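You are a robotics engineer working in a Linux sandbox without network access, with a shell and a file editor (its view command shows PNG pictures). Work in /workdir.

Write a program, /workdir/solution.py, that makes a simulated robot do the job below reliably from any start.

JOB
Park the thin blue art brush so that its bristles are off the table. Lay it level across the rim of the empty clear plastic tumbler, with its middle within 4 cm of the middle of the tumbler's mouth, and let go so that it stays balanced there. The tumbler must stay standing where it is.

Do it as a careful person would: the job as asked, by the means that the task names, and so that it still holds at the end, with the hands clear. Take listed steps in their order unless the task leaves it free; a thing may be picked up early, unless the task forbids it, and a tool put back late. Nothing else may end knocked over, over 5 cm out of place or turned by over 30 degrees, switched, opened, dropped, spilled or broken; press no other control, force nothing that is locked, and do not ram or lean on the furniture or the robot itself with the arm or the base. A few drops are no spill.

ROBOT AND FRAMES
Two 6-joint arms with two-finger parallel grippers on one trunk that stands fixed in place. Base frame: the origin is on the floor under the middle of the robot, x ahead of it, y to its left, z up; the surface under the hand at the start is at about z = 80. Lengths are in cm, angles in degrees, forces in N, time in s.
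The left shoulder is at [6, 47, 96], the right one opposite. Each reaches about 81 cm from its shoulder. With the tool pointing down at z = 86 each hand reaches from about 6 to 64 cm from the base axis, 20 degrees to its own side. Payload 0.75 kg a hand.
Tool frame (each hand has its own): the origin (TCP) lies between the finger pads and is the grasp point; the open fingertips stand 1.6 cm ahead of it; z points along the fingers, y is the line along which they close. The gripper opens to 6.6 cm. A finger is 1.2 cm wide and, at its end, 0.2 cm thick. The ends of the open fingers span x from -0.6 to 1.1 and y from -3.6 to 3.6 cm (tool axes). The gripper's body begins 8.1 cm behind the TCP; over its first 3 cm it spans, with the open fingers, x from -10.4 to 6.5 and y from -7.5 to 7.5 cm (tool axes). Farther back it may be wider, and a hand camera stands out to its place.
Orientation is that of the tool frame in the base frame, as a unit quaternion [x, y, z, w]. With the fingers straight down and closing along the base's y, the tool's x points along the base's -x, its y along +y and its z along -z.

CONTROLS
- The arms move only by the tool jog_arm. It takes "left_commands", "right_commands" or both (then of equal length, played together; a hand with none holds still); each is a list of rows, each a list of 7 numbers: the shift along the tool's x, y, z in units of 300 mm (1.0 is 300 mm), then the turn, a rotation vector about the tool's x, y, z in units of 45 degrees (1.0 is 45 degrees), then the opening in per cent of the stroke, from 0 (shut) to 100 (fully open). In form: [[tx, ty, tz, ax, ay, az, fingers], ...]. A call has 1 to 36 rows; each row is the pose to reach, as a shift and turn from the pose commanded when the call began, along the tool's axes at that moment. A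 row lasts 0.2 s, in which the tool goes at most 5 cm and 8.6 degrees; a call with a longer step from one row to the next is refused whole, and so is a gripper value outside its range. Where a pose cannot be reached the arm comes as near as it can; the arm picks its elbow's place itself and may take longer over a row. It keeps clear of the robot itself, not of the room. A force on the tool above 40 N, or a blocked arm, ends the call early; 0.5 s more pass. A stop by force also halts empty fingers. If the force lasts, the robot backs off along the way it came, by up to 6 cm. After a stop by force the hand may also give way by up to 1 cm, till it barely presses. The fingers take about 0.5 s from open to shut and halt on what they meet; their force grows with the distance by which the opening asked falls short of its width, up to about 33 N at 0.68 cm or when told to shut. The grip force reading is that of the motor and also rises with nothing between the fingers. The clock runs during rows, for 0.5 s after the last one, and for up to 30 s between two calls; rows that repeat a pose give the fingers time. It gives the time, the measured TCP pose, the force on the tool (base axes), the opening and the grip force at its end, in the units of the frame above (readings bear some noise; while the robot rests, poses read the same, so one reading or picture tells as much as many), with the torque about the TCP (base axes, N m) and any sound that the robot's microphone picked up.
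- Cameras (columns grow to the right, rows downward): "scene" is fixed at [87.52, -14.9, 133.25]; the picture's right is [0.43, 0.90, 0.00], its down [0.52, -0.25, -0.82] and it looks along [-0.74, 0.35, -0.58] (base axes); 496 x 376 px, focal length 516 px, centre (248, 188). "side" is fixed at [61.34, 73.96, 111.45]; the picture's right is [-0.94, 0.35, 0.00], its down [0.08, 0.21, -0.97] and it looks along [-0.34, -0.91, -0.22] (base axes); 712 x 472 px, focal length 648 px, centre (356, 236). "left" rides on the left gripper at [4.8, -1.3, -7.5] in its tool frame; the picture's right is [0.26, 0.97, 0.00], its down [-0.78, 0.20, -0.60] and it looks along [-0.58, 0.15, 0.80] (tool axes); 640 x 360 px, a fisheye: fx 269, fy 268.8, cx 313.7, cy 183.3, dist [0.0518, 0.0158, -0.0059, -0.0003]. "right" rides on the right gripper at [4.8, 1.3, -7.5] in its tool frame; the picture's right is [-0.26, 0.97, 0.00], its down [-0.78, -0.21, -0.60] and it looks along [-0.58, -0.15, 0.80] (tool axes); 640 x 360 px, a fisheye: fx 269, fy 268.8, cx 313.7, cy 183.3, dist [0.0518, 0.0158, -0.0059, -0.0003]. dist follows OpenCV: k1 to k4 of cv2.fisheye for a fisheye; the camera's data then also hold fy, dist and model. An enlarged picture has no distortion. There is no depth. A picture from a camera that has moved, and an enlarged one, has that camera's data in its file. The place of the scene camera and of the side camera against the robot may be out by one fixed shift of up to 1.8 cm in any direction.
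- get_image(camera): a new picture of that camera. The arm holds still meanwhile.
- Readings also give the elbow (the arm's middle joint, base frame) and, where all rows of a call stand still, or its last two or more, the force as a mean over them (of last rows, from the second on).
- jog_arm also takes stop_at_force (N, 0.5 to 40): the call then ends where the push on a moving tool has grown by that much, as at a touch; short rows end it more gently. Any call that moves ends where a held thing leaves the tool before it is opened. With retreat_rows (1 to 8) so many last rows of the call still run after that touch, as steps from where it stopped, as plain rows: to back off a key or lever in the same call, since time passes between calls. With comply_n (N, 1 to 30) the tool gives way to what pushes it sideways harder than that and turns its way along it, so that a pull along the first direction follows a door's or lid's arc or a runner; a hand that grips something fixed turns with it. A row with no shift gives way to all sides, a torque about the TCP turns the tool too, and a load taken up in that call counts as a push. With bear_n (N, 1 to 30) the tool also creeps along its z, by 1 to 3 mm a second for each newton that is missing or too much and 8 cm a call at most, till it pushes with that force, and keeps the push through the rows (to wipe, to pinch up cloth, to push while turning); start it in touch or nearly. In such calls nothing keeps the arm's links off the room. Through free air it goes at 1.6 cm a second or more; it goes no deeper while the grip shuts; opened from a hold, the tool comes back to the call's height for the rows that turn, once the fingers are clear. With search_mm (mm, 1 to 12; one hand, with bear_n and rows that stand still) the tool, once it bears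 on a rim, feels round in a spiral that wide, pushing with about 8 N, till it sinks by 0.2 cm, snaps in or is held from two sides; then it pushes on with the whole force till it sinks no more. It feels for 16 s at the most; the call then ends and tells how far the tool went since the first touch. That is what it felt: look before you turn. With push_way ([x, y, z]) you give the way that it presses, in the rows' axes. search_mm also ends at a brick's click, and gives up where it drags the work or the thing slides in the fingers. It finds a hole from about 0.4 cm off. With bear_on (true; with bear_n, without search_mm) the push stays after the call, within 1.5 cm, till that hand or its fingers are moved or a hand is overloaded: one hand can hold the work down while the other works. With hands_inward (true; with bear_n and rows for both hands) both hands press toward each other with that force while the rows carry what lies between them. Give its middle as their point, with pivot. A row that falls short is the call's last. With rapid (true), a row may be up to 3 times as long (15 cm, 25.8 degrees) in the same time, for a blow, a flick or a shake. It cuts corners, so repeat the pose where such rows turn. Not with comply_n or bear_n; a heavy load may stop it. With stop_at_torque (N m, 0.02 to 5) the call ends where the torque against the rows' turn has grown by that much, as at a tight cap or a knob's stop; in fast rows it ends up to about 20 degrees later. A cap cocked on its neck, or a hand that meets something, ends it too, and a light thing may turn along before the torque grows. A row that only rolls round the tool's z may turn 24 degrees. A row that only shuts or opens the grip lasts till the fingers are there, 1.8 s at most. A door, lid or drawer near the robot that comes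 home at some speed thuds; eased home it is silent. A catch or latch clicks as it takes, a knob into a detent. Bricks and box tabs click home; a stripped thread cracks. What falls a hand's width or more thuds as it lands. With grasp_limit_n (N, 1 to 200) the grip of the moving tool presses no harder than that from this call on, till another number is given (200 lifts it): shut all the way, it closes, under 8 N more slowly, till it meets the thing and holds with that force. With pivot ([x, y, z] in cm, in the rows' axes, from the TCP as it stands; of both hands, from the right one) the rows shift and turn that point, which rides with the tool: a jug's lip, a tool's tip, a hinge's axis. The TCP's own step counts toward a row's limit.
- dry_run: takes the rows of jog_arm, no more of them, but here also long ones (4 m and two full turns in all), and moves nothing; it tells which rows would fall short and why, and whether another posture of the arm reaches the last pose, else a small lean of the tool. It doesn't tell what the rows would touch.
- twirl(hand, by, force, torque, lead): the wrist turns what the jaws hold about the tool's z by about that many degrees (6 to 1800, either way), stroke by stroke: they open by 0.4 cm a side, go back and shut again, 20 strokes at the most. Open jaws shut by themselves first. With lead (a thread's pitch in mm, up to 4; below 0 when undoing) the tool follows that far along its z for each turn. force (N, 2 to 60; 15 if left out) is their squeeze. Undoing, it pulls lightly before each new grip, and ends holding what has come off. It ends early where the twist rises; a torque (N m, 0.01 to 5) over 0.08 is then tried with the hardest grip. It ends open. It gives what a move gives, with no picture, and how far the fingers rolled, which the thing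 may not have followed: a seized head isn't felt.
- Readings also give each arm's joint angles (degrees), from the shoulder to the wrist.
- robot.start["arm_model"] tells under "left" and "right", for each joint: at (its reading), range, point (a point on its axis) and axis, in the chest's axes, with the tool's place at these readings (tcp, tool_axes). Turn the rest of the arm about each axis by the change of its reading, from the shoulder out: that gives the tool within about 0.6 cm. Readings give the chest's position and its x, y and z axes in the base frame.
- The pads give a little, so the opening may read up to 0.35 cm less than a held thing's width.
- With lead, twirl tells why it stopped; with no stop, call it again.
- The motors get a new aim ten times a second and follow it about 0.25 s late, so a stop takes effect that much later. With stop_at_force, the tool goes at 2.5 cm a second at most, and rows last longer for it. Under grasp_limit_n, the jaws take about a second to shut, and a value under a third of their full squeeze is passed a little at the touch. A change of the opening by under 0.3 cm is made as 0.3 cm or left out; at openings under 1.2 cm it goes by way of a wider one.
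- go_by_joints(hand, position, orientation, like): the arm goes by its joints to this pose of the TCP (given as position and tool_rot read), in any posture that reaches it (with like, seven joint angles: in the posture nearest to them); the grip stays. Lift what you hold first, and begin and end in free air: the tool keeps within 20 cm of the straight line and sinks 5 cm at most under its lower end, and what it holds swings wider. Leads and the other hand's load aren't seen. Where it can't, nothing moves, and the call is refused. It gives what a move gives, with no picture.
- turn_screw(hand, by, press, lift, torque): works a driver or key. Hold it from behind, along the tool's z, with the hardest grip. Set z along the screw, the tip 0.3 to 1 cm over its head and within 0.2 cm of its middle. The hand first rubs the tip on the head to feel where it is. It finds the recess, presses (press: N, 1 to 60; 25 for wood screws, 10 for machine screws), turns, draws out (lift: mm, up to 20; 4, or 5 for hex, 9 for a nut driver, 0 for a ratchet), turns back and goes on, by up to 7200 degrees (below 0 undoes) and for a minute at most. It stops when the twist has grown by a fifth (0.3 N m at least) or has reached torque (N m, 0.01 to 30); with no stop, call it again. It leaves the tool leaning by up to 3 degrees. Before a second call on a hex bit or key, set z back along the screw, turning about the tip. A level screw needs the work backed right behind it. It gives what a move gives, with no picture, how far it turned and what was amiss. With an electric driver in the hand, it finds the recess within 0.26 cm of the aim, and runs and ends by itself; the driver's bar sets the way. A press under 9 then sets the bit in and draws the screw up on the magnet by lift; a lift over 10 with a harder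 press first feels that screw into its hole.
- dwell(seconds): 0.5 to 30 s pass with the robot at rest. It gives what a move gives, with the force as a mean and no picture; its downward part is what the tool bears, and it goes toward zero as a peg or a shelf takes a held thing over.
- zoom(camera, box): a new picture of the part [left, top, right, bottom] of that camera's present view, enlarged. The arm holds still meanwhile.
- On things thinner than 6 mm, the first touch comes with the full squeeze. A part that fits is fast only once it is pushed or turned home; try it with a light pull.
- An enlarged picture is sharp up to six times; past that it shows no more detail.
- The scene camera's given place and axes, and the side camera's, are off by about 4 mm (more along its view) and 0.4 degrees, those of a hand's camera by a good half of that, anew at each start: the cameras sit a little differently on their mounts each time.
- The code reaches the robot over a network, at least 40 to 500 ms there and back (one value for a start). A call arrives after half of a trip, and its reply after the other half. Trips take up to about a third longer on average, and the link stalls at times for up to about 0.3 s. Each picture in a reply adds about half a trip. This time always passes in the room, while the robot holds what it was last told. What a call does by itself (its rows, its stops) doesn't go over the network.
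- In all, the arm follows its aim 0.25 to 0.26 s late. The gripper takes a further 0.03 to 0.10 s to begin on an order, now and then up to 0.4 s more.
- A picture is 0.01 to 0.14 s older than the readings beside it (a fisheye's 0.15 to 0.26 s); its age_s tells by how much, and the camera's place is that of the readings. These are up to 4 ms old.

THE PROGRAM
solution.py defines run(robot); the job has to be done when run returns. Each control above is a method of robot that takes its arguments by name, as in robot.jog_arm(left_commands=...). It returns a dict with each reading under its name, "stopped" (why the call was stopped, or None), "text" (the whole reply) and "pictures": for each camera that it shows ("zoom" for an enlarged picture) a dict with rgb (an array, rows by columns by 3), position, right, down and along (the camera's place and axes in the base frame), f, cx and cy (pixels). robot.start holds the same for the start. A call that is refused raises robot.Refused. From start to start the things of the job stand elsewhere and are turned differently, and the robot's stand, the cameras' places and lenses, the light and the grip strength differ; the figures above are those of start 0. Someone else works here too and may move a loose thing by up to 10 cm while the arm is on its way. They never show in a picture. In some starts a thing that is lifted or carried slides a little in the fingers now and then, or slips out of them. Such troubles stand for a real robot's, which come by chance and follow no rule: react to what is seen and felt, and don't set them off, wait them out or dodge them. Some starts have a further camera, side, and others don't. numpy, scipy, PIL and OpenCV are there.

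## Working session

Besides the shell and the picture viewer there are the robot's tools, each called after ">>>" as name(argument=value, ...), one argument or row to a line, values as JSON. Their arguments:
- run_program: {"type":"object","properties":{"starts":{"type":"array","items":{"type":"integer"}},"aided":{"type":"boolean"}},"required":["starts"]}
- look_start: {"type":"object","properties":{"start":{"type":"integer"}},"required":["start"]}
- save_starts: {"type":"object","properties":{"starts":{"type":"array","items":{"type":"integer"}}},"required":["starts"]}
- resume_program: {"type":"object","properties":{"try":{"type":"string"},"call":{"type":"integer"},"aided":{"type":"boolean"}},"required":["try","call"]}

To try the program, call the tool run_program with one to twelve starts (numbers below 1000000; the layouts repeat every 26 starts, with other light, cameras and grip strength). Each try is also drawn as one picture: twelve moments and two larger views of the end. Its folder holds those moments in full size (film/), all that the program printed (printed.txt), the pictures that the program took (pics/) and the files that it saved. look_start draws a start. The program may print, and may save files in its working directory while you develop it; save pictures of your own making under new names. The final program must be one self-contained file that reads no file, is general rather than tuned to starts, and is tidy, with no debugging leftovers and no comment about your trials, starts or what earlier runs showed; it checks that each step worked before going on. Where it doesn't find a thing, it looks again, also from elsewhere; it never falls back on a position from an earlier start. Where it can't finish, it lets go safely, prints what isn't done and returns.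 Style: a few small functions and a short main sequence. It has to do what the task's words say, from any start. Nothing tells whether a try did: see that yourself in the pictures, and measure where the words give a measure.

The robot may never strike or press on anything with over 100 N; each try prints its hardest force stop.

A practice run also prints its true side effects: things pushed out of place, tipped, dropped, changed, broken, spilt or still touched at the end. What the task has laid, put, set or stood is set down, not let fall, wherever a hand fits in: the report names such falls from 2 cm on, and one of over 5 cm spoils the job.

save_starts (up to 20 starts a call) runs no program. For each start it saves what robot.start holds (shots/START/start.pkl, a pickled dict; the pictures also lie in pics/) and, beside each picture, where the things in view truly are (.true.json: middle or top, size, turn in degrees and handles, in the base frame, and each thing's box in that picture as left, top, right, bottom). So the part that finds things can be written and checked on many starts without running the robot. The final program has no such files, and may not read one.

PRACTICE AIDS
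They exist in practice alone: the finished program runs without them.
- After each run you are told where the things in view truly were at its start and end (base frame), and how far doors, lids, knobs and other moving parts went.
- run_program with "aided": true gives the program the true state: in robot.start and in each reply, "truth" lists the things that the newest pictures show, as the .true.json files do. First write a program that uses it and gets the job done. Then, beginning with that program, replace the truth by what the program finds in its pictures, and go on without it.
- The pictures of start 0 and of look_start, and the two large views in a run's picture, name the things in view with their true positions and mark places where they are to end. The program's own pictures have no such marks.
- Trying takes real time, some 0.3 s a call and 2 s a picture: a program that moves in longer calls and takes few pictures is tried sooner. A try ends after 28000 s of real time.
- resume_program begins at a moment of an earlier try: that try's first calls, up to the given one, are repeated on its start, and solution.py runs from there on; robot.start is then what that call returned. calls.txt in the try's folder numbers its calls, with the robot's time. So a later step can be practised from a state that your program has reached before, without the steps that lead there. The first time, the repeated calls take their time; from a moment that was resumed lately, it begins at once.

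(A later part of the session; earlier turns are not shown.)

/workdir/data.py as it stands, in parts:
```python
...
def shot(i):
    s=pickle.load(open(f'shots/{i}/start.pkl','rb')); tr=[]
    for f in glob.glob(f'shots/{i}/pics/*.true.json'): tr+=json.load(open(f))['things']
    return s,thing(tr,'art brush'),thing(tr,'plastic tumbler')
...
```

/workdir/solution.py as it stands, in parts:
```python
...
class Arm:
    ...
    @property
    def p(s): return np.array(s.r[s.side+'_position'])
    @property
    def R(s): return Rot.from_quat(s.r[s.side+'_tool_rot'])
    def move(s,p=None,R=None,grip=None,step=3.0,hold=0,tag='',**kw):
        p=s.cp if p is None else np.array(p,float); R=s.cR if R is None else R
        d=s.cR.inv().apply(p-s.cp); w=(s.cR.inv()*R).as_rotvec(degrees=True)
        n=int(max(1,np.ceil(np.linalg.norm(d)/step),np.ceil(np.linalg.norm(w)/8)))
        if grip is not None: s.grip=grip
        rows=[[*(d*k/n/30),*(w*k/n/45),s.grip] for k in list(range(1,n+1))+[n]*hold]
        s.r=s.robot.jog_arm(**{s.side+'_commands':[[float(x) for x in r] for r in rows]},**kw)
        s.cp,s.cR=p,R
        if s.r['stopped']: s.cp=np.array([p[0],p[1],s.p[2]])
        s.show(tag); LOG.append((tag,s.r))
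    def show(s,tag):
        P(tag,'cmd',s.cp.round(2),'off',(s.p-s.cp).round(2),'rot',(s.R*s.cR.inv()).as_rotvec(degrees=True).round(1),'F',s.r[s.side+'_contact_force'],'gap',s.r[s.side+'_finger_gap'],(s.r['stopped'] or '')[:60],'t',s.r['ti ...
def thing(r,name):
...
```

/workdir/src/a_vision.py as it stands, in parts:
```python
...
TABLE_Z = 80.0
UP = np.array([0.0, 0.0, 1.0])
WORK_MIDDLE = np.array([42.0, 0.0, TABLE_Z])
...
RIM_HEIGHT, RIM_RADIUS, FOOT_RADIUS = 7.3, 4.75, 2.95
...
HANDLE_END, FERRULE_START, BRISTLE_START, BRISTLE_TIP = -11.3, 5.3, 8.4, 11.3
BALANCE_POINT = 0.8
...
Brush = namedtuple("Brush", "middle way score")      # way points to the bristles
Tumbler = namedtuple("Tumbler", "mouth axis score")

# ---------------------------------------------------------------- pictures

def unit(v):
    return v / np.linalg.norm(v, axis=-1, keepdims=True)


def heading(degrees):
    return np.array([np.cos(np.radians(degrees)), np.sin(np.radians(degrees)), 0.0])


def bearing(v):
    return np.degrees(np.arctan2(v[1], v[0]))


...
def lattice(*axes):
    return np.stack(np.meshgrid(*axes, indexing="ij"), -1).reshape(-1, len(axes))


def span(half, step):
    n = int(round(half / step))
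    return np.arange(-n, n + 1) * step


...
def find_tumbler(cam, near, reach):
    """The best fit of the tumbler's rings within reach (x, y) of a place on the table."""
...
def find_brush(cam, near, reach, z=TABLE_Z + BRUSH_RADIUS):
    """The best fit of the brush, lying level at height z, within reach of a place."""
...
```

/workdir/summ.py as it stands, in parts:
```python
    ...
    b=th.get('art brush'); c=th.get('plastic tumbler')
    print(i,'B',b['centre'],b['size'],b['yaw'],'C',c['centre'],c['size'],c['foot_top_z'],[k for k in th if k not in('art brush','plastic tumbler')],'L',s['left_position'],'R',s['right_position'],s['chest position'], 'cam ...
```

View /workdir/v/a.png

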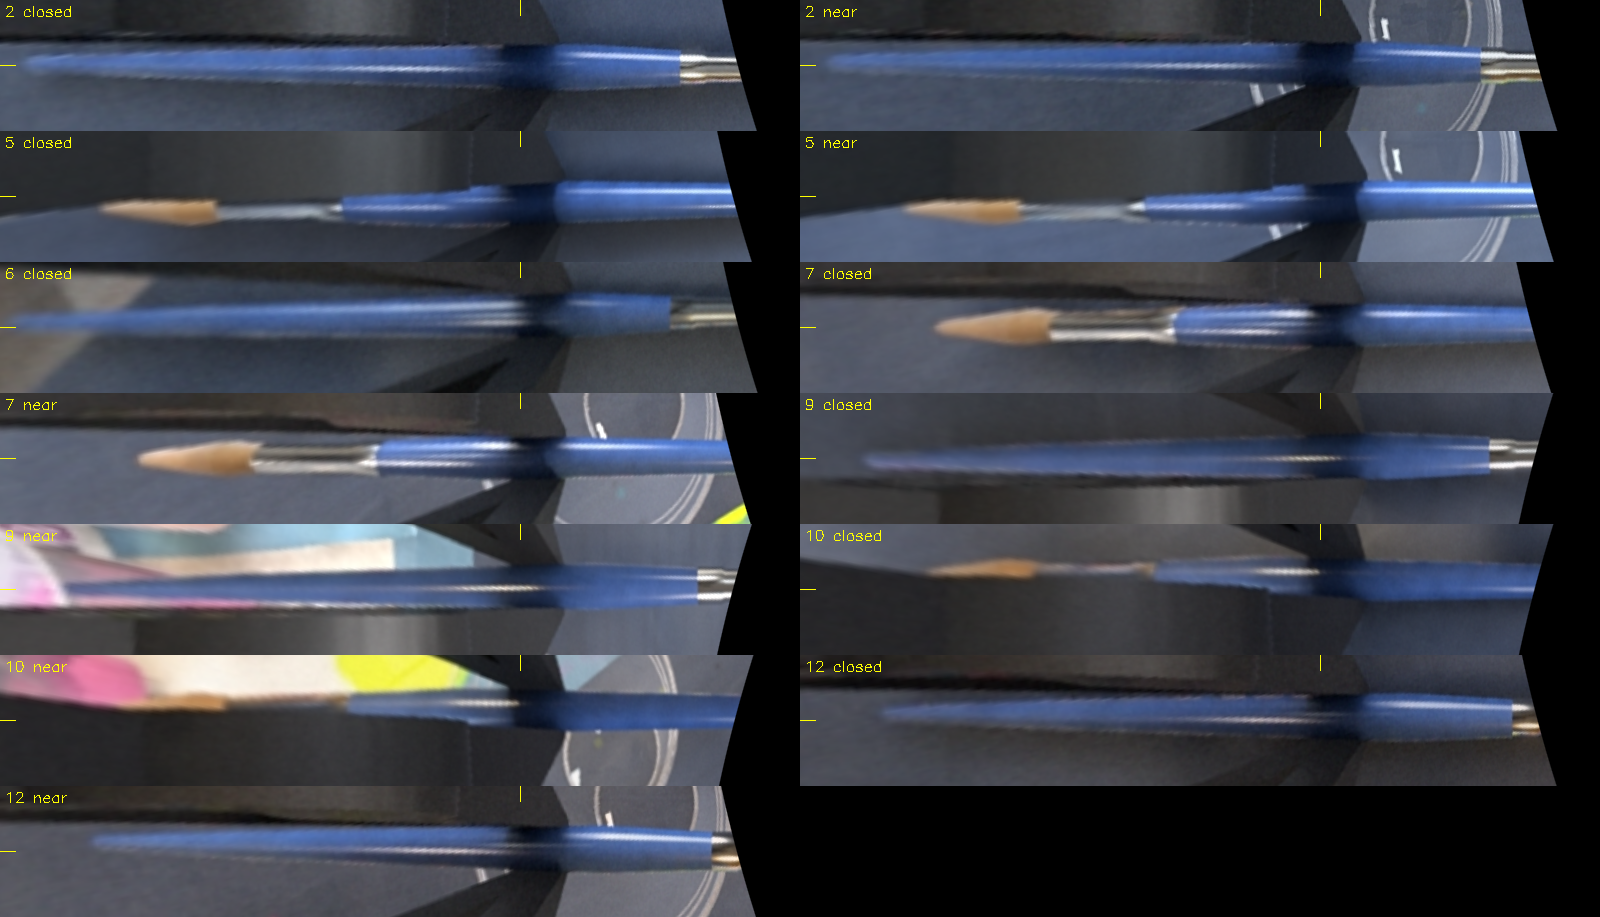

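```bash
cd /workdir; cat > src/b_hand.py <<'E'


# ---------------------------------------------------------------- the hands

GRIP_DEPTH = 1.15           # a brush taken off the table lies this far ahead of the TCP
WRIST_TO_GRIP = 21.15
ARM_LENGTH, EASY_REACH, FULL_REACH = 60.6, 58.5, 59.7      # shoulder to wrist
TWIST_LIMIT = 172
STROKE = 6.6
CLEAR_Z = TABLE_Z + RIM_HEIGHT + 5.0


def wrap(degrees):
    return (degrees + 180) % 360 - 180


def orientation(angles):
    """Tool orientation for (yaw, roll, pitch). The fingers point down, the camera looks
    toward yaw, roll leans the hand about that direction and pitch dips it."""
    return Rotation.from_euler("ZXY", np.asarray(angles, float) + [0, 0, 180], degrees=True)


class Hand:
    """One arm, steered by its grip point and by (yaw, roll, pitch)."""

    def __init__(self, robot, side):
        self.robot, self.side, self.reading = robot, side, robot.start
        self.shoulder = np.add(robot.start["chest position"], robot.start["arm_model"][side]["point"][1])
        self.opening = STROKE
        self.aim, self.angles = self.measured()

    @property
    def rotation(self):
        return Rotation.from_quat(self.reading[self.side + "_tool_rot"])

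    @property
    def point(self):
        return self.reading[self.side + "_position"] + self.rotation.apply([0, 0, GRIP_DEPTH])

    @property
    def holding(self):
        return 0.45 < self.reading[self.side + "_finger_gap"] < 1.2

    def measured(self):
        angles = (self.rotation * orientation([0, 0, 0]).inv()).as_euler("ZXY", degrees=True)
        return self.point, self.unwound(self.point, angles)

    def unwound(self, point, angles):
        """The same angles, with the yaw that the wrist reaches without passing its stop."""
        turn = orientation(angles)
        twist = self.posture(point, turn)[1][0]
        outward = bearing(point - WRIST_TO_GRIP * turn.apply(UP) - self.shoulder)
        return np.array([outward + twist + wrap(angles[0] - outward - twist), angles[1], angles[2]])

    def posture(self, points, turns):
        """The arm's stretch and the twist of its last joint at these poses."""
        _, closing, fingers = turns.as_matrix().reshape(-1, 3, 3).transpose(2, 0, 1)
        arm = points - WRIST_TO_GRIP * fingers - self.shoulder
        stretch = np.linalg.norm(arm, axis=1)
        slope = np.arcsin(arm[:, 2] / stretch) - np.arccos(np.minimum(stretch / ARM_LENGTH, 1))
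        forearm = unit(arm * [1, 1, 0]) + np.tan(slope)[:, None] * UP
        hinge = np.cross(forearm, fingers)
        twist = np.arctan2(np.sum(np.cross(closing, hinge) * fingers, 1), np.sum(closing * hinge, 1))
        return stretch, np.degrees(twist)

    def strain(self, points, turns):
        """How far these poses lie beyond the easy reach or the wrist's stop."""
        stretch, twist = self.posture(points, turns)
        return np.maximum(stretch - EASY_REACH, 0) + np.maximum(abs(twist) - TWIST_LIMIT, 0)

    def within_reach(self, point, turn):
        arm = point - WRIST_TO_GRIP * turn.apply(UP) - self.shoulder
        excess = np.hypot(*arm[:2]) - np.sqrt(FULL_REACH ** 2 - arm[2] ** 2)
        return point - max(excess, 0) * unit(arm * [1, 1, 0])

    def play(self, poses, **options):
        """Send poses (grip point, angles, opening) as rows; False if the call was stopped."""
        start = orientation(self.angles)
        rows = []
        for point, angles, opening in poses:
            turn = start.inv() * orientation(angles)
            shift = start.inv().apply(point - self.aim) + GRIP_DEPTH * (UP - turn.apply(UP))
            rows.append([*(shift / 30), *(turn.as_rotvec(degrees=True) / 45), 100 * opening / STROKE])
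        self.reading = self.robot.jog_arm(**{self.side + "_commands": np.array(rows).tolist()}, **options)
        self.aim, self.angles, self.opening = poses[-1]
        off = np.degrees((self.rotation * orientation(self.angles).inv()).magnitude())
        if self.reading["stopped"] or off > 5 or np.linalg.norm(self.point - self.aim) > 2.7:
            self.aim, self.angles = self.measured()
        return not self.reading["stopped"]

    def move(self, point, angles=None, opening=None, step=3.0):
        """Go straight to a pose, at most step cm a row."""
        angles = self.angles if angles is None else self.unwound(point, angles)
        opening = self.opening if opening is None else opening
        count = int(max(np.linalg.norm(point - self.aim) / step, np.abs(angles - self.angles).sum() / 8)) + 1
        poses = [(self.within_reach(p, orientation(a)), a, opening) for p, a in
                 zip(np.linspace(self.aim, point, count + 1)[1:], np.linspace(self.angles, angles, count + 1)[1:])]
        return all(self.play(poses[i:i + 20]) for i in range(0, count, 20))

    def travel(self, point, angles, opening=None):
        """Rise clear of the things on the table, then go to a pose above them."""
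        if self.aim[2] < CLEAR_Z - 0.5:
            self.move(np.r_[self.aim[:2], CLEAR_Z])
        return self.move(point, angles, opening)

    def grip(self, opening, rows=4, **options):
        """Change the opening evenly while the hand stands still."""
        steps = np.linspace(self.opening, opening, rows + 1)[1:]
        return self.play([(self.aim, self.angles, o) for o in [*steps, opening, opening]], **options)

    def touch_down(self, rows, force):
        """Creep straight down until the hand bears on something."""
        way = orientation(self.angles).inv().apply(-UP).tolist()
        self.play([(self.aim, self.angles, self.opening)] * rows, bear_n=force, push_way=way)
        self.aim = np.r_[self.aim[:2], self.point[2]]

    def look(self):
        return self.robot.get_image(camera=self.side)["pictures"][self.side]

    def park(self):
        place = np.array([24.0, 0.85 * self.shoulder[1], TABLE_Z + 24])
        if np.linalg.norm(self.aim - place) > 3:
            self.travel(place, [0, 0, 0], STROKE)


# ---------------------------------------------------------------- choosing poses

GRASP_OPENING = 3.0
Grasp = namedtuple("Grasp", "point angles cost")


def gripper_outline():
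    """Points on the half-open fingers, the camera and the body, from the grip point in tool axes."""
    tip = 1.6 - GRIP_DEPTH
    fingers = [(sx * (0.6 + 0.3 * h), sy * (GRASP_OPENING / 2 + 0.2 + 0.4 * h), tip - h)
               for h in (0, 2, 4, 5.5, 7) for sx in (-1, 0, 1) for sy in (-1, 1)]
    body = [(x, y, tip - 9.7) for x, ys in ((-10.4, (-2.5, 2.5)), (-6.5, (-2.5, 2.5)),
                                            (-3, (-7.5, 0, 7.5)), (3, (-7.5, 0, 7.5))) for y in ys]
    camera = [(x, y, tip - 8.6) for x in (4, 6.5) for y in (-2.8, 0, 2.8)]
    return np.array(fingers + body + camera)


def clearance(points, tumbler):
    """Distance of points from the tumbler, taken as a solid cone."""
    above = points[..., 2] - (TABLE_Z + RIM_HEIGHT)
    radius = np.interp(above, [-RIM_HEIGHT, 0], [FOOT_RADIUS, RIM_RADIUS])
    aside = np.linalg.norm(points[..., :2] - tumbler.mouth[:2], axis=-1) - radius
    return np.where((above > 0) & (aside > 0), np.hypot(above, aside), np.maximum(above, aside))


def plan_grasp(hand, brush, tumbler):
    """The most upright grasp near the balance point that is in reach and clear of the tumbler."""
    options = lattice(span(2, 1), span(10, 5), span(30, 5), span(25, 5))
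    points = brush.middle + (BALANCE_POINT + options[:, :1]) * brush.way
    angles = options[:, 1:] + [bearing(brush.way), 0, 0]
    turns = orientation(angles)
    outline = np.vstack([gripper_outline() - back * UP for back in (0, 3, 6)])
    room = clearance(points[:, None] + outline @ turns.as_matrix().transpose(0, 2, 1), tumbler).min(1)
    twist = hand.posture(points, turns)[1]
    cost = (np.sum((options / [1.2, 6, 14, 16]) ** 2, 1) + 3 * np.maximum(2 - room, 0) ** 2
            + 10 * hand.strain(points, turns)
            + abs(twist - hand.posture(hand.aim, orientation(hand.angles))[1]) / 150)
    best = cost.argmin()
    return Grasp(points[best], angles[best], cost[best])


def plan_carry(hand, mouth, yaw, pitch):
    """Angles for holding the brush level over the mouth, with the least roll that reaches there."""
    point = np.r_[mouth[:2], CLEAR_Z]
    outward = bearing(point - hand.shoulder)
    angles = lattice(outward + span(165, 5), span(45, 1.5), [pitch])
    turned = abs(angles[:, 0] - outward - wrap(yaw - outward))
    toward_paint_cups = abs(np.cos(np.radians(angles[:, 0]))) > 0.8
    cost = ((angles[:, 1] / 10) ** 2 + turned / 150 + toward_paint_cups
            + 20 * hand.strain(point, orientation(angles)))
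    return angles[cost.argmin()], cost.min()


def choose_hand(hands, brush, tumbler):
    def effort(hand):
        grasp = plan_grasp(hand, brush, tumbler)
        return grasp.cost + plan_carry(hand, tumbler.mouth, grasp.angles[0], grasp.angles[2])[1]
    return min(hands, key=effort)
E
cat > src/c_main.py <<'E'


# ---------------------------------------------------------------- the steps

BRUSH_SEEN, TUMBLER_SEEN = 3.2, 0.35
Hold = namedtuple("Hold", "way balance")     # the held brush in tool axes, from the grip point


def fixed_views(robot):
    return (robot.get_image(camera=name)["pictures"][name]
            for name in ("scene", "side") if name in robot.start["pictures"])


def survey(robot, hands):
    """Find the brush on the table and the tumbler; None for what is not seen."""
    brush = tumbler = None
    for cam in fixed_views(robot):
        if tumbler is None:
            found = find_tumbler(cam, WORK_MIDDLE, (20, 32))
            tumbler = found if found.score > 0.6 else None
        if brush is None:
            found = find_brush(cam, WORK_MIDDLE, 36)
            brush = found if found.score > BRUSH_SEEN else None
        if brush and tumbler:
            break
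    return brush, tumbler


def backed_off(grasp, distance):
    return grasp.point - distance * orientation(grasp.angles).apply(UP)


def differs(a, b, distance):
    return np.linalg.norm(a.middle - b.middle) > distance or a.way @ b.way < np.cos(np.radians(15))


def reach_for(hand, brush, tumbler):
    """Bring the open fingers down round the brush; None if it is not where it was seen."""
    grasp = plan_grasp(hand, brush, tumbler)
    hand.travel(backed_off(grasp, 14), grasp.angles, STROKE)
    cam = hand.look()
    seen = find_brush(cam, brush.middle, 12)
    note("high", seen, brush)
    if seen.score < BRUSH_SEEN or differs(seen, brush, 5):
        return None
    beside = find_tumbler(cam, tumbler.mouth, (4, 4))
    grasp = plan_grasp(hand, seen, beside if beside.score > 0.5 else tumbler)
    note("grasp", grasp, beside)
    hand.move(backed_off(grasp, 12), grasp.angles, GRASP_OPENING)
    hand.move(backed_off(grasp, 4))
    along = (grasp.point - seen.middle) @ seen.way
    brush, seen = seen, find_brush(hand.look(), seen.middle, 4)
    note("low", seen)
    if seen.score < BRUSH_SEEN or differs(seen, brush, 2):
        return None
    grasp = grasp._replace(point=seen.middle + along * seen.way)
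    hand.move(np.r_[(hand.aim + grasp.point - hand.point)[:2], grasp.point[2] + 2], step=1)
    hand.touch_down(10, 2)
    seen = find_brush(hand.look(), seen.middle, 4)
    off = hand.point - seen.middle - along * seen.way
    note("down", seen, off)
    if seen.score < BRUSH_SEEN or abs(np.cross(off, seen.way)[2]) > 1.0 or abs(off @ seen.way) > 1.5:
        return None
    return seen


def pick_up(hand, brush, tumbler):
    """Grasp the brush and lift it; returns how it lies in the hand, or None."""
    brush = reach_for(hand, brush, tumbler)
    if brush is not None:
        hand.grip(1.6, rows=2)
        hand.touch_down(4, 2)
        hand.grip(0, rows=2, grasp_limit_n=18)
    if brush is None or not hand.holding:
        hand.grip(GRASP_OPENING, rows=1)
        hand.move(hand.aim - 12 * orientation(hand.angles).apply(UP))
        return None
    hand.look()
    way = hand.rotation.inv().apply(heading(hand.angles[0]))
    way = unit(way * [1, 0, 1])
    hold = Hold(way, way * (BALANCE_POINT - (hand.point - brush.middle) @ brush.way))
    along = np.clip((tumbler.mouth - brush.middle) @ brush.way, HANDLE_END, BRISTLE_TIP)
    away = (brush.middle + along * brush.way - tumbler.mouth) * [1, 1, 0]
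    short = RIM_RADIUS + 2.5 - np.linalg.norm(away)
    if short > 0:
        hand.move(hand.aim + short * unit(away) + 2.5 * UP, step=1.5)
    hand.move(np.r_[hand.aim[:2], CLEAR_Z])
    return hold if hand.holding else None


def lay_down(hand, hold, tumbler):
    """Carry the brush over the tumbler and lower it onto the rim by sight."""
    angles, _ = plan_carry(hand, tumbler.mouth, hand.angles[0], hand.angles[2])
    note("carry", angles, hold)
    hand.move(np.r_[(tumbler.mouth - orientation(angles).apply(hold.balance))[:2], CLEAR_Z], angles)
    for _ in range(12):
        if not hand.holding:
            return False
        tumbler = find_tumbler(hand.look(), tumbler.mouth, (4, 4))
        if tumbler.score < TUMBLER_SEEN:
            return False
        way = hand.rotation.apply(hold.way)
        off = hand.point + hand.rotation.apply(hold.balance) - tumbler.mouth
        gap = off @ tumbler.axis - 0.65
        aside = off - (off @ tumbler.axis) * tumbler.axis
        note("lay", tumbler, gap, aside, np.degrees(way @ tumbler.axis))
        if gap > 1.5 and np.linalg.norm(aside) > 0.6:
            hand.move(hand.aim - aside - (gap - 2.8) * tumbler.axis, step=1)
        elif gap > 1.5:
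            hand.move(hand.aim - (gap - 0.9) * tumbler.axis, step=0.5)
        elif gap > 0.1:
            hand.move(hand.aim - (gap + 0.15) * tumbler.axis, step=0.2)
        else:
            return True
    return False


def let_go(hand):
    hand.play([(hand.aim, hand.angles, o) for o in (0.5, 0.8, 1.1, 1.4, 1.8, 2.3, 2.8, 2.8)])
    hand.look()
    hand.move(hand.aim - 4 * orientation(hand.angles).apply(UP), step=1)
    hand.move(hand.aim - 7 * orientation(hand.angles).apply(UP), opening=STROKE)


def run(robot):
    hands = [Hand(robot, "left"), Hand(robot, "right")]
    for _ in range(6):
        brush, tumbler = survey(robot, hands)
        note("survey", brush, tumbler)
        if brush is None or tumbler is None:
            for hand in hands:
                hand.park()
            continue
        hand = choose_hand(hands, brush, tumbler)
        hands[hand is hands[0]].park()
        hold = pick_up(hand, brush, tumbler)
        if hold and lay_down(hand, hold, tumbler):
            let_go(hand)
            hand.look()
            hand.park()
            robot.dwell(seconds=3)
            list(fixed_views(robot))
            return
E
cat > src/z_dev.py <<'E'


# ---- development only
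import pickle as _pickle
_LOG = []
_OUT = open('out.txt', 'w')
def _fmt(v):
    if isinstance(v, tuple): return '(' + ' '.join(_fmt(x) for x in v) + ')'
    if isinstance(v, np.ndarray): return '[' + ' '.join(f'{x:.2f}' for x in v.ravel()) + ']'
    if isinstance(v, (float, np.floating)): return f'{v:.2f}'
    return str(v)
def note(*a):
    print('  #', *[_fmt(x) for x in a], file=_OUT, flush=True)
    _LOG.append(('note', a[0], _fmt(tuple(a[1:]))))
class _Spy:
    def __init__(s, robot):
        s._r = robot; s.Refused = robot.Refused
        s.start = {k: v for k, v in robot.start.items() if k != 'truth'}
        _LOG.append(('start', {}, robot.start))
    def __getattr__(s, name):
        def call(**kw):
            r = getattr(s._r, name)(**kw); _LOG.append((name, kw, r))
            o = name
            if name == 'jog_arm':
                sd = 'left' if 'left_commands' in kw else 'right'
                o = f"{sd[0]} t{r['time']} n{len(kw[sd+'_commands'])} {r[sd+'_position']} gap {r[sd+'_finger_gap']} F{r[sd+'_contact_force']} j7 {r[sd+'_joint angles'][6]} {'bear' if 'bear_n' in kw else ''} {(r['stopped'] or '')[:90]} " + ' '.join(l[:120] for l in r['text'].split('\n') if not l.startswith(('left', 'right', 'time', 'chest', 'stopped')))
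            elif 'camera' in kw:
                o = '  img ' + kw['camera'] + ' ' + ' '.join(f"{t['name'][:3]} {t['centre']} y{t['yaw']} z{t['foot_top_z']}" for t in r.get('truth', []) if t['name'] in ('art brush', 'plastic tumbler') and t['centre'][0] < 63)
            print(o, file=_OUT, flush=True)
            return {k: v for k, v in r.items() if k != 'truth'}
        return call
_run = run
def run(robot):
    try: _run(_Spy(robot))
    finally: _pickle.dump(_LOG, open('log.pkl', 'wb'))
E
cat > build.sh <<'E'
#!/bin/bash
cd /workdir
if [ "$1" = final ]; then cat src/a_vision.py src/b_hand.py src/c_main.py | grep -vE '^\s+note\(' > solution.py
else cat src/a_vision.py src/b_hand.py src/c_main.py src/z_dev.py > solution.py; fi
E
chmod +x build.sh; ./build.sh final; python3 - <<'E'
import sys; sys.path.insert(0,'.')
from solution import *; from data import *
class R: pass
for i in range(26):
    s,b,c=shot(i); r=R(); r.start=s
    hs=[Hand(r,'left'),Hand(r,'right')]
    B=Brush(np.array(b['centre']),heading(b['yaw']),1); T=Tumbler(np.array([*c['centre'][:2],87.3]),UP,1)
    h=choose_hand(hs,B,T); g=plan_grasp(h,B,T); a,cc=plan_carry(h,T.mouth,g.angles[0],g.angles[2])
    print(i,h.side,'sh %.0f'%((g.point-B.middle)@B.way-.8),(g.angles-[b['yaw'],0,0]).round(),'%.1f'%g.cost,'tw',h.posture(g.point,orientation(g.angles))[1].round(),'carry',a.round(),'%.1f'%cc, h.posture(T.mouth,orientation(a))[1].round(), h.posture(h.point,h.rotation)[1].round(1),s[h.side+'_joint angles'][6])
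E
./build.sh
```

```text
0 left sh -0 [0. 0. 0.] 0.5 tw [-38.] carry [-91.   4.   0.] 0.2 [-54.] [38.6] 38.6
1 right sh -0 [0. 0. 0.] 1.3 tw [161.] carry [139. -20.   0.] 4.3 [90.] [-30.9] 30.8
2 left sh 0 [0. 0. 0.] 0.7 tw [134.] carry [91.  0.  0.] 0.0 [135.] [31.6] 31.6
3 right sh 0 [0. 0. 0.] 0.5 tw [28.] carry [89. -4.  0.] 0.2 [43.] [-40.7] 40.7
4 left sh 0 [0. 0. 0.] 1.3 tw [-151.] carry [-141.   10.    0.] 1.6 [-96.] [39.5] 39.5
5 left sh 0 [-0.  0.  0.] 0.5 tw [-29.] carry [-95.   0.   0.] 0.0 [-40.] [41.3] 41.4
6 left sh 0 [0. 0. 0.] 0.5 tw [110.] carry [ 53. -16.   0.] 2.7 [96.] [40.4] 40.4
7 left sh -0 [0. 0. 0.] 0.6 tw [-56.] carry [-112.    0.    0.] 0.0 [-70.] [38.4] 38.4
8 left sh 0 [0. 0. 5.] 1.0 tw [170.] carry [ 74. -21.   5.] 4.7 [117.] [41.6] 41.6
9 right sh 0 [0. 0. 0.] 1.2 tw [142.] carry [139. -27.   0.] 7.6 [97.] [-41.1] 41.0
10 right sh 0 [0. 0. 0.] 0.2 tw [7.] carry [119. -12.   0.] 1.9 [73.] [-21.3] 21.3
11 right sh 0 [0. 0. 0.] 0.7 tw [47.] carry [128. -14.   0.] 2.0 [78.] [-60.1] 60.1
12 left sh 0 [0. 0. 0.] 0.7 tw [132.] carry [77.  0.  0.] 0.0 [120.] [21.7] 21.7
13 left sh -0 [ 0. 10.  5.] 1.7 tw [170.] carry [121.   0.   5.] 0.0 [164.] [32.3] 32.3
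14 right sh 0 [ 0. -5. 10.] 1.9 tw [149.] carry [217.   0.  10.] 0.0 [163.] [-59.7] 59.6
15 left sh 0 [  0.   5. -10.] 1.1 tw [-36.] carry [-96.   2. -10.] 0.0 [-54.] [52.1] 52.0
16 right sh 0 [ 0. -5.  0.] 0.7 tw [29.] carry [92.  0.  0.] 0.0 [45.] [-50.3] 50.3
17 right sh 0 [  0. -15.   5.] 2.4 tw [119.] carry [143.   0.   5.] 0.2 [97.] [-50.6] 50.5
18 right sh 0 [0. 0. 0.] 0.4 tw [18.] carry [126. -15.   0.] 2.6 [78.] [-40.5] 40.5
19 right sh -0 [0. 0. 0.] 0.3 tw [-22.] carry [-40.  30.   0.] 9.4 [-98.] [-59.8] 59.8
20 right sh 0 [  0. -15.   0.] 1.8 tw [37.] carry [118. -10.   0.] 1.2 [68.] [-50.8] 50.8
21 left sh 0 [0. 0. 0.] 0.3 tw [-8.] carry [-66.   0.   0.] 0.0 [-25.] [40.2] 40.1
22 right sh 0 [  0. -15. -15.] 2.8 tw [59.] carry [ 81.  -9. -15.] 1.0 [37.] [-61.6] 61.5
23 right sh -0 [  0. -10.  -5.] 1.3 tw [56.] carry [123. -18.  -5.] 3.2 [76.] [-53.5] 53.5
24 left sh -0 [0. 0. 0.] 0.7 tw [134.] carry [76.  0.  0.] 0.0 [115.] [27.3] 27.2
25 left sh 0 [ 0.  0. 15.] 1.6 tw [161.] carry [ 98. -15.  15.] 2.3 [146.] [51.2] 51.1
```

```bash
cd /workdir && cat build.sh && cat src/a_vision.py
```

```text
#!/bin/bash
cd /workdir
if [ "$1" = final ]; then cat src/a_vision.py src/b_hand.py src/c_main.py | grep -vE '^\s+note\(' > solution.py
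else cat src/a_vision.py src/b_hand.py src/c_main.py src/z_dev.py > solution.py; fi
"""Lay the thin blue art brush level across the rim of the empty clear tumbler."""
import itertools
from collections import namedtuple

import cv2
import numpy as np
from scipy.spatial.transform import Rotation

# Lengths are in cm and angles in degrees.
TABLE_Z = 80.0
UP = np.array([0.0, 0.0, 1.0])
WORK_MIDDLE = np.array([42.0, 0.0, TABLE_Z])

# The tumbler shows as four bright rings: (radius, height), from the rim down to the foot.
RINGS = ((4.63, 7.14), (4.36, 6.23), (4.19, 5.67), (2.83, 0.17))
RIM_HEIGHT, RIM_RADIUS, FOOT_RADIUS = 7.3, 4.75, 2.95

# Places along the brush, from its middle toward the bristles.
HANDLE_END, FERRULE_START, BRISTLE_START, BRISTLE_TIP = -11.3, 5.3, 8.4, 11.3
BALANCE_POINT = 0.8
BRUSH_RADIUS = 0.45

Brush = namedtuple("Brush", "middle way score")      # way points to the bristles
Tumbler = namedtuple("Tumbler", "mouth axis score")


# ---------------------------------------------------------------- pictures

def unit(v):
    return v / np.linalg.norm(v, axis=-1, keepdims=True)


def heading(degrees):
    return np.array([np.cos(np.radians(degrees)), np.sin(np.radians(degrees)), 0.0])


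def bearing(v):
    return np.degrees(np.arctan2(v[1], v[0]))


def project(cam, points):
    """Pixel columns and rows of points of the base frame."""
    axes = np.array([cam["right"], cam["down"], cam["along"]], np.float32)
    seen = (points - cam["position"]).astype(np.float32) @ axes.T
    x, y, z = seen[..., 0], seen[..., 1], seen[..., 2]
    if cam.get("model") == "fisheye":
        r = np.hypot(x, y) + 1e-6
        t = np.arctan2(r, z)
        scale = t * (1 + sum(float(k) * t ** (2 * i + 2) for i, k in enumerate(cam["dist"]))) / r
    else:
        scale = 1 / np.maximum(z, 1e-2)
    return (float(cam["cx"]) - 0.5 + float(cam["f"]) * scale * x,
            float(cam["cy"]) - 0.5 + float(cam.get("fy", cam["f"])) * scale * y)


def sample(image, cam, points):
    """The image's values at an array (n, m, 3) of points; zero outside the picture."""
    parts = [points[i:i + 8000] for i in range(0, len(points), 8000)]
    return np.concatenate([cv2.remap(image, *project(cam, p), cv2.INTER_LINEAR) for p in parts])


def lattice(*axes):
    return np.stack(np.meshgrid(*axes, indexing="ij"), -1).reshape(-1, len(axes))


def span(half, step):
    n = int(round(half / step))
    return np.arange(-n, n + 1) * step


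def climb(score, start, steps, rounds=4):
    """Pattern search for the best of a vectorised score; returns (place, score)."""
    moves = lattice(*[(0, -s, s) if s else (0,) for s in steps])
    best = np.array(start, float)
    for size in 0.5 ** np.arange(rounds):
        for _ in range(8):
            values = score(best + moves * size)
            best = best + moves[values.argmax()] * size
            if values.argmax() == 0:
                break
    return best, float(values.max())


def peaks(places, values, apart, count):
    """The best few places that lie apart from each other."""
    values, found = values.copy(), []
    for _ in range(count):
        found.append(places[values.argmax()])
        values[np.linalg.norm(places - found[-1], axis=1) < apart] = -np.inf
    return found


# ---------------------------------------------------------------- the tumbler

def ring_points(poses, rings, count):
    """Points on the rings for poses (mouth x, y, z, slope of the axis in x and y)."""
    axis = unit(np.c_[poses[:, 3:5], np.ones(len(poses))])
    first = unit(np.cross([0.0, 1.0, 0.0], axis))
    turn = np.linspace(0, 2 * np.pi, count, endpoint=False)
    shape = np.vstack([np.c_[r * np.cos(turn), r * np.sin(turn), np.full(count, h - RIM_HEIGHT)]
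                       for r, h in rings])
    return poses[:, None, :3] + shape @ np.stack([first, np.cross(axis, first), axis], 1)


def bright_lines(cam, pixels_per_cm):
    """Map of thin pale lines, less the clutter about them."""
    grey = cv2.GaussianBlur(cam["rgb"].min(2).astype(np.float32), (0, 0), max(0.6, 0.04 * pixels_per_cm))
    size = 2 * max(2, int(0.25 * pixels_per_cm)) + 1
    disc = cv2.getStructuringElement(cv2.MORPH_ELLIPSE, (size, size))
    lines = np.tanh(cv2.morphologyEx(grey, cv2.MORPH_TOPHAT, disc) / 25)
    return lines - cv2.GaussianBlur(lines, (0, 0), size)


def ring_cover(cam, pose, pixels_per_cm):
    """The share of the rim and foot rings along which the picture shows a pale line."""
    grey = cv2.GaussianBlur(cam["rgb"].min(2).astype(np.float32), (0, 0), 0.7)
    pixels = np.dstack(project(cam, ring_points(pose[None], RINGS[::3], 90).reshape(2, 90, 3)))
    along = unit(np.roll(pixels, -1, 1) - np.roll(pixels, 1, 1))
    aside = along[..., ::-1] * np.float32([1, -1]) * float(max(2.0, 0.2 * pixels_per_cm))
    on, left, right = (cv2.remap(grey, pixels + k * aside, None, cv2.INTER_LINEAR) for k in (0, 1, -1))
    return float(np.mean(on - np.maximum(left, right) > 4))


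def find_tumbler(cam, near, reach):
    """The best fit of the tumbler's rings within reach (x, y) of a place on the table."""
    on_hand = cam.get("model") == "fisheye"
    mouth = np.array([near[0], near[1], TABLE_Z + RIM_HEIGHT])
    pixels_per_cm = cam["f"] / np.linalg.norm(mouth - cam["position"])
    sharp = bright_lines(cam, pixels_per_cm)
    soft = cv2.GaussianBlur(sharp, (0, 0), 0.12 * pixels_per_cm)

    def match(image, rings, count):
        return lambda poses: sample(image, cam, ring_points(poses, rings, count)).mean(1)

    # A hand's camera is tilted by some degrees, which shifts the foot against the rim.
    poses = np.r_[mouth, 0, 0] + lattice(span(reach[0], 0.3), span(reach[1], 0.3),
                                         span(0.8 if on_hand else 0, 0.4), [0], [0])
    rough = match(soft, RINGS[:3] if on_hand else RINGS, 32)(poses)
    tilts = lattice([0], [0], [0], span(0.14 * on_hand, 0.02), span(0.14 * on_hand, 0.02))
    fits = []
    for pose in peaks(poses, rough, 0.7, 6):
        pose = pose + tilts[match(soft, RINGS[3:], 48)(pose + tilts).argmax()]
        steps = (0.15, 0.15, 0.3, 0.015 * on_hand, 0.015 * on_hand)
        fits.append(climb(match(sharp, RINGS[:1] + RINGS + RINGS[3:], 72), pose, steps))
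    pose = max(fits, key=lambda fit: fit[1])[0]
    return Tumbler(pose[:3], unit(np.r_[pose[3:], 1.0]), ring_cover(cam, pose, pixels_per_cm))


# ---------------------------------------------------------------- the brush

def colour_maps(cam):
    """How deep blue and how orange each pixel is, and a layer of ones."""
    r, g, b = cv2.split(cam["rgb"].astype(np.float32))
    return cv2.merge([b - np.maximum(r, g), np.minimum(r - b, 3 * (r - g)), np.ones_like(r)])


def find_brush(cam, near, reach, z=TABLE_Z + BRUSH_RADIUS):
    """The best fit of the brush, lying level at height z, within reach of a place."""
    cell = 0.2 if reach > 15 else 0.125
    ticks = span(reach + BRISTLE_TIP + 1, cell)
    n = len(ticks)
    plane = lattice(ticks + near[0], ticks + near[1], [z]).reshape(n, n, 3).transpose(1, 0, 2)
    view = cv2.GaussianBlur(sample(colour_maps(cam), cam, plane), (0, 0), 0.14 / cell)
    s = span(BRISTLE_TIP + 1.5, cell)
    handle = 1.0 * ((s > HANDLE_END) & (s < FERRULE_START))
    bristles = 1.0 * ((s > BRISTLE_START) & (s < BRISTLE_TIP))
    across = np.ones((int(2.2 / cell) | 1, 1), np.uint8)
    allowed = np.hypot(*np.meshgrid(ticks, ticks)) <= reach
    best = Brush(None, None, -np.inf)
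    for yaw in np.arange(0, 180, 1.5):
        turn = cv2.getRotationMatrix2D(((n - 1) / 2, (n - 1) / 2), yaw, 1)
        blue, orange, seen = cv2.split(cv2.warpAffine(view, turn, (n, n)))
        seen = cv2.erode(seen, across) > 0.99
        blue = seen * np.tanh(np.maximum(cv2.morphologyEx(blue, cv2.MORPH_TOPHAT, across) - 4, 0) / 18)
        orange = seen * np.clip(np.minimum(orange, cv2.morphologyEx(orange, cv2.MORPH_TOPHAT, across)) / 45, 0, 1)
        for sign in (1, -1):
            def along(image, weights):
                return cv2.filter2D(image, -1, cell * weights[None, ::sign], borderType=cv2.BORDER_CONSTANT)
            stem = along(blue, 2 * handle - 1) - 0.15 * along(seen.astype(np.float32), handle)
            tuft = along(orange, 1.5 * bristles - 0.5)
            score = allowed * np.maximum(stem, 0) * (0.3 + 0.7 * np.clip(tuft / 2.9, 0, 1))
            row, column = np.unravel_index(score.argmax(), score.shape)
            if score[row, column] > best.score:
                shift = ticks[column] * heading(yaw) + ticks[row] * heading(yaw + 90)
                best = Brush(np.r_[near[:2], z] + shift, sign * heading(yaw), float(score[row, column]))
    return best
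```

```bash
cd /workdir && cat src/b_hand.py
```

```text
# ---------------------------------------------------------------- the hands

GRIP_DEPTH = 1.15           # a brush taken off the table lies this far ahead of the TCP
WRIST_TO_GRIP = 21.15
ARM_LENGTH, EASY_REACH, FULL_REACH = 60.6, 58.5, 59.7      # shoulder to wrist
TWIST_LIMIT = 172
STROKE = 6.6
CLEAR_Z = TABLE_Z + RIM_HEIGHT + 5.0


def wrap(degrees):
    return (degrees + 180) % 360 - 180


def orientation(angles):
    """Tool orientation for (yaw, roll, pitch). The fingers point down, the camera looks
    toward yaw, roll leans the hand about that direction and pitch dips it."""
    return Rotation.from_euler("ZXY", np.asarray(angles, float) + [0, 0, 180], degrees=True)


class Hand:
    """One arm, steered by its grip point and by (yaw, roll, pitch)."""

    def __init__(self, robot, side):
        self.robot, self.side, self.reading = robot, side, robot.start
        self.shoulder = np.add(robot.start["chest position"], robot.start["arm_model"][side]["point"][1])
        self.opening = STROKE
        self.aim, self.angles = self.measured()

    @property
    def rotation(self):
        return Rotation.from_quat(self.reading[self.side + "_tool_rot"])

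    @property
    def point(self):
        return self.reading[self.side + "_position"] + self.rotation.apply([0, 0, GRIP_DEPTH])

    @property
    def holding(self):
        return 0.45 < self.reading[self.side + "_finger_gap"] < 1.2

    def measured(self):
        angles = (self.rotation * orientation([0, 0, 0]).inv()).as_euler("ZXY", degrees=True)
        return self.point, self.unwound(self.point, angles)

    def unwound(self, point, angles):
        """The same angles, with the yaw that the wrist reaches without passing its stop."""
        turn = orientation(angles)
        twist = self.posture(point, turn)[1][0]
        outward = bearing(point - WRIST_TO_GRIP * turn.apply(UP) - self.shoulder)
        return np.array([outward + twist + wrap(angles[0] - outward - twist), angles[1], angles[2]])

    def posture(self, points, turns):
        """The arm's stretch and the twist of its last joint at these poses."""
        _, closing, fingers = turns.as_matrix().reshape(-1, 3, 3).transpose(2, 0, 1)
        arm = points - WRIST_TO_GRIP * fingers - self.shoulder
        stretch = np.linalg.norm(arm, axis=1)
        slope = np.arcsin(arm[:, 2] / stretch) - np.arccos(np.minimum(stretch / ARM_LENGTH, 1))
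        forearm = unit(arm * [1, 1, 0]) + np.tan(slope)[:, None] * UP
        hinge = np.cross(forearm, fingers)
        twist = np.arctan2(np.sum(np.cross(closing, hinge) * fingers, 1), np.sum(closing * hinge, 1))
        return stretch, np.degrees(twist)

    def strain(self, points, turns):
        """How far these poses lie beyond the easy reach or the wrist's stop."""
        stretch, twist = self.posture(points, turns)
        return np.maximum(stretch - EASY_REACH, 0) + np.maximum(abs(twist) - TWIST_LIMIT, 0)

    def within_reach(self, point, turn):
        arm = point - WRIST_TO_GRIP * turn.apply(UP) - self.shoulder
        excess = np.hypot(*arm[:2]) - np.sqrt(FULL_REACH ** 2 - arm[2] ** 2)
        return point - max(excess, 0) * unit(arm * [1, 1, 0])

    def play(self, poses, **options):
        """Send poses (grip point, angles, opening) as rows; False if the call was stopped."""
        start = orientation(self.angles)
        rows = []
        for point, angles, opening in poses:
            turn = start.inv() * orientation(angles)
            shift = start.inv().apply(point - self.aim) + GRIP_DEPTH * (UP - turn.apply(UP))
            rows.append([*(shift / 30), *(turn.as_rotvec(degrees=True) / 45), 100 * opening / STROKE])
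        self.reading = self.robot.jog_arm(**{self.side + "_commands": np.array(rows).tolist()}, **options)
        self.aim, self.angles, self.opening = poses[-1]
        off = np.degrees((self.rotation * orientation(self.angles).inv()).magnitude())
        if self.reading["stopped"] or off > 5 or np.linalg.norm(self.point - self.aim) > 2.7:
            self.aim, self.angles = self.measured()
        return not self.reading["stopped"]

    def move(self, point, angles=None, opening=None, step=3.0):
        """Go straight to a pose, at most step cm a row."""
        angles = self.angles if angles is None else self.unwound(point, angles)
        opening = self.opening if opening is None else opening
        count = int(max(np.linalg.norm(point - self.aim) / step, np.abs(angles - self.angles).sum() / 8)) + 1
        poses = [(self.within_reach(p, orientation(a)), a, opening) for p, a in
                 zip(np.linspace(self.aim, point, count + 1)[1:], np.linspace(self.angles, angles, count + 1)[1:])]
        return all(self.play(poses[i:i + 20]) for i in range(0, count, 20))

    def travel(self, point, angles, opening=None):
        """Rise clear of the things on the table, then go to a pose above them."""
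        if self.aim[2] < CLEAR_Z - 0.5:
            self.move(np.r_[self.aim[:2], CLEAR_Z])
        return self.move(point, angles, opening)

    def grip(self, opening, rows=4, **options):
        """Change the opening evenly while the hand stands still."""
        steps = np.linspace(self.opening, opening, rows + 1)[1:]
        return self.play([(self.aim, self.angles, o) for o in [*steps, opening, opening]], **options)

    def touch_down(self, rows, force):
        """Creep straight down until the hand bears on something."""
        way = orientation(self.angles).inv().apply(-UP).tolist()
        self.play([(self.aim, self.angles, self.opening)] * rows, bear_n=force, push_way=way)
        self.aim = np.r_[self.aim[:2], self.point[2]]

    def look(self):
        return self.robot.get_image(camera=self.side)["pictures"][self.side]

    def park(self):
        place = np.array([24.0, 0.85 * self.shoulder[1], TABLE_Z + 24])
        if np.linalg.norm(self.aim - place) > 3:
            self.travel(place, [0, 0, 0], STROKE)


# ---------------------------------------------------------------- choosing poses

GRASP_OPENING = 3.0
Grasp = namedtuple("Grasp", "point angles cost")


def gripper_outline():
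    """Points on the half-open fingers, the camera and the body, from the grip point in tool axes."""
    tip = 1.6 - GRIP_DEPTH
    fingers = [(sx * (0.6 + 0.3 * h), sy * (GRASP_OPENING / 2 + 0.2 + 0.4 * h), tip - h)
               for h in (0, 2, 4, 5.5, 7) for sx in (-1, 0, 1) for sy in (-1, 1)]
    body = [(x, y, tip - 9.7) for x, ys in ((-10.4, (-2.5, 2.5)), (-6.5, (-2.5, 2.5)),
                                            (-3, (-7.5, 0, 7.5)), (3, (-7.5, 0, 7.5))) for y in ys]
    camera = [(x, y, tip - 8.6) for x in (4, 6.5) for y in (-2.8, 0, 2.8)]
    return np.array(fingers + body + camera)


def clearance(points, tumbler):
    """Distance of points from the tumbler, taken as a solid cone."""
    above = points[..., 2] - (TABLE_Z + RIM_HEIGHT)
    radius = np.interp(above, [-RIM_HEIGHT, 0], [FOOT_RADIUS, RIM_RADIUS])
    aside = np.linalg.norm(points[..., :2] - tumbler.mouth[:2], axis=-1) - radius
    return np.where((above > 0) & (aside > 0), np.hypot(above, aside), np.maximum(above, aside))


def plan_grasp(hand, brush, tumbler):
    """The most upright grasp near the balance point that is in reach and clear of the tumbler."""
    options = lattice(span(2, 1), span(10, 5), span(30, 5), span(25, 5))
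    points = brush.middle + (BALANCE_POINT + options[:, :1]) * brush.way
    angles = options[:, 1:] + [bearing(brush.way), 0, 0]
    turns = orientation(angles)
    outline = np.vstack([gripper_outline() - back * UP for back in (0, 3, 6)])
    room = clearance(points[:, None] + outline @ turns.as_matrix().transpose(0, 2, 1), tumbler).min(1)
    twist = hand.posture(points, turns)[1]
    cost = (np.sum((options / [1.2, 6, 14, 16]) ** 2, 1) + 3 * np.maximum(2 - room, 0) ** 2
            + 10 * hand.strain(points, turns)
            + abs(twist - hand.posture(hand.aim, orientation(hand.angles))[1]) / 150)
    best = cost.argmin()
    return Grasp(points[best], angles[best], cost[best])


def plan_carry(hand, mouth, yaw, pitch):
    """Angles for holding the brush level over the mouth, with the least roll that reaches there."""
    point = np.r_[mouth[:2], CLEAR_Z]
    outward = bearing(point - hand.shoulder)
    angles = lattice(outward + span(165, 5), span(45, 1.5), [pitch])
    turned = abs(angles[:, 0] - outward - wrap(yaw - outward))
    toward_paint_cups = abs(np.cos(np.radians(angles[:, 0]))) > 0.8
    cost = ((angles[:, 1] / 10) ** 2 + turned / 150 + toward_paint_cups
            + 20 * hand.strain(point, orientation(angles)))
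    return angles[cost.argmin()], cost.min()


def choose_hand(hands, brush, tumbler):
    def effort(hand):
        grasp = plan_grasp(hand, brush, tumbler)
        return grasp.cost + plan_carry(hand, tumbler.mouth, grasp.angles[0], grasp.angles[2])[1]
    return min(hands, key=effort)
```

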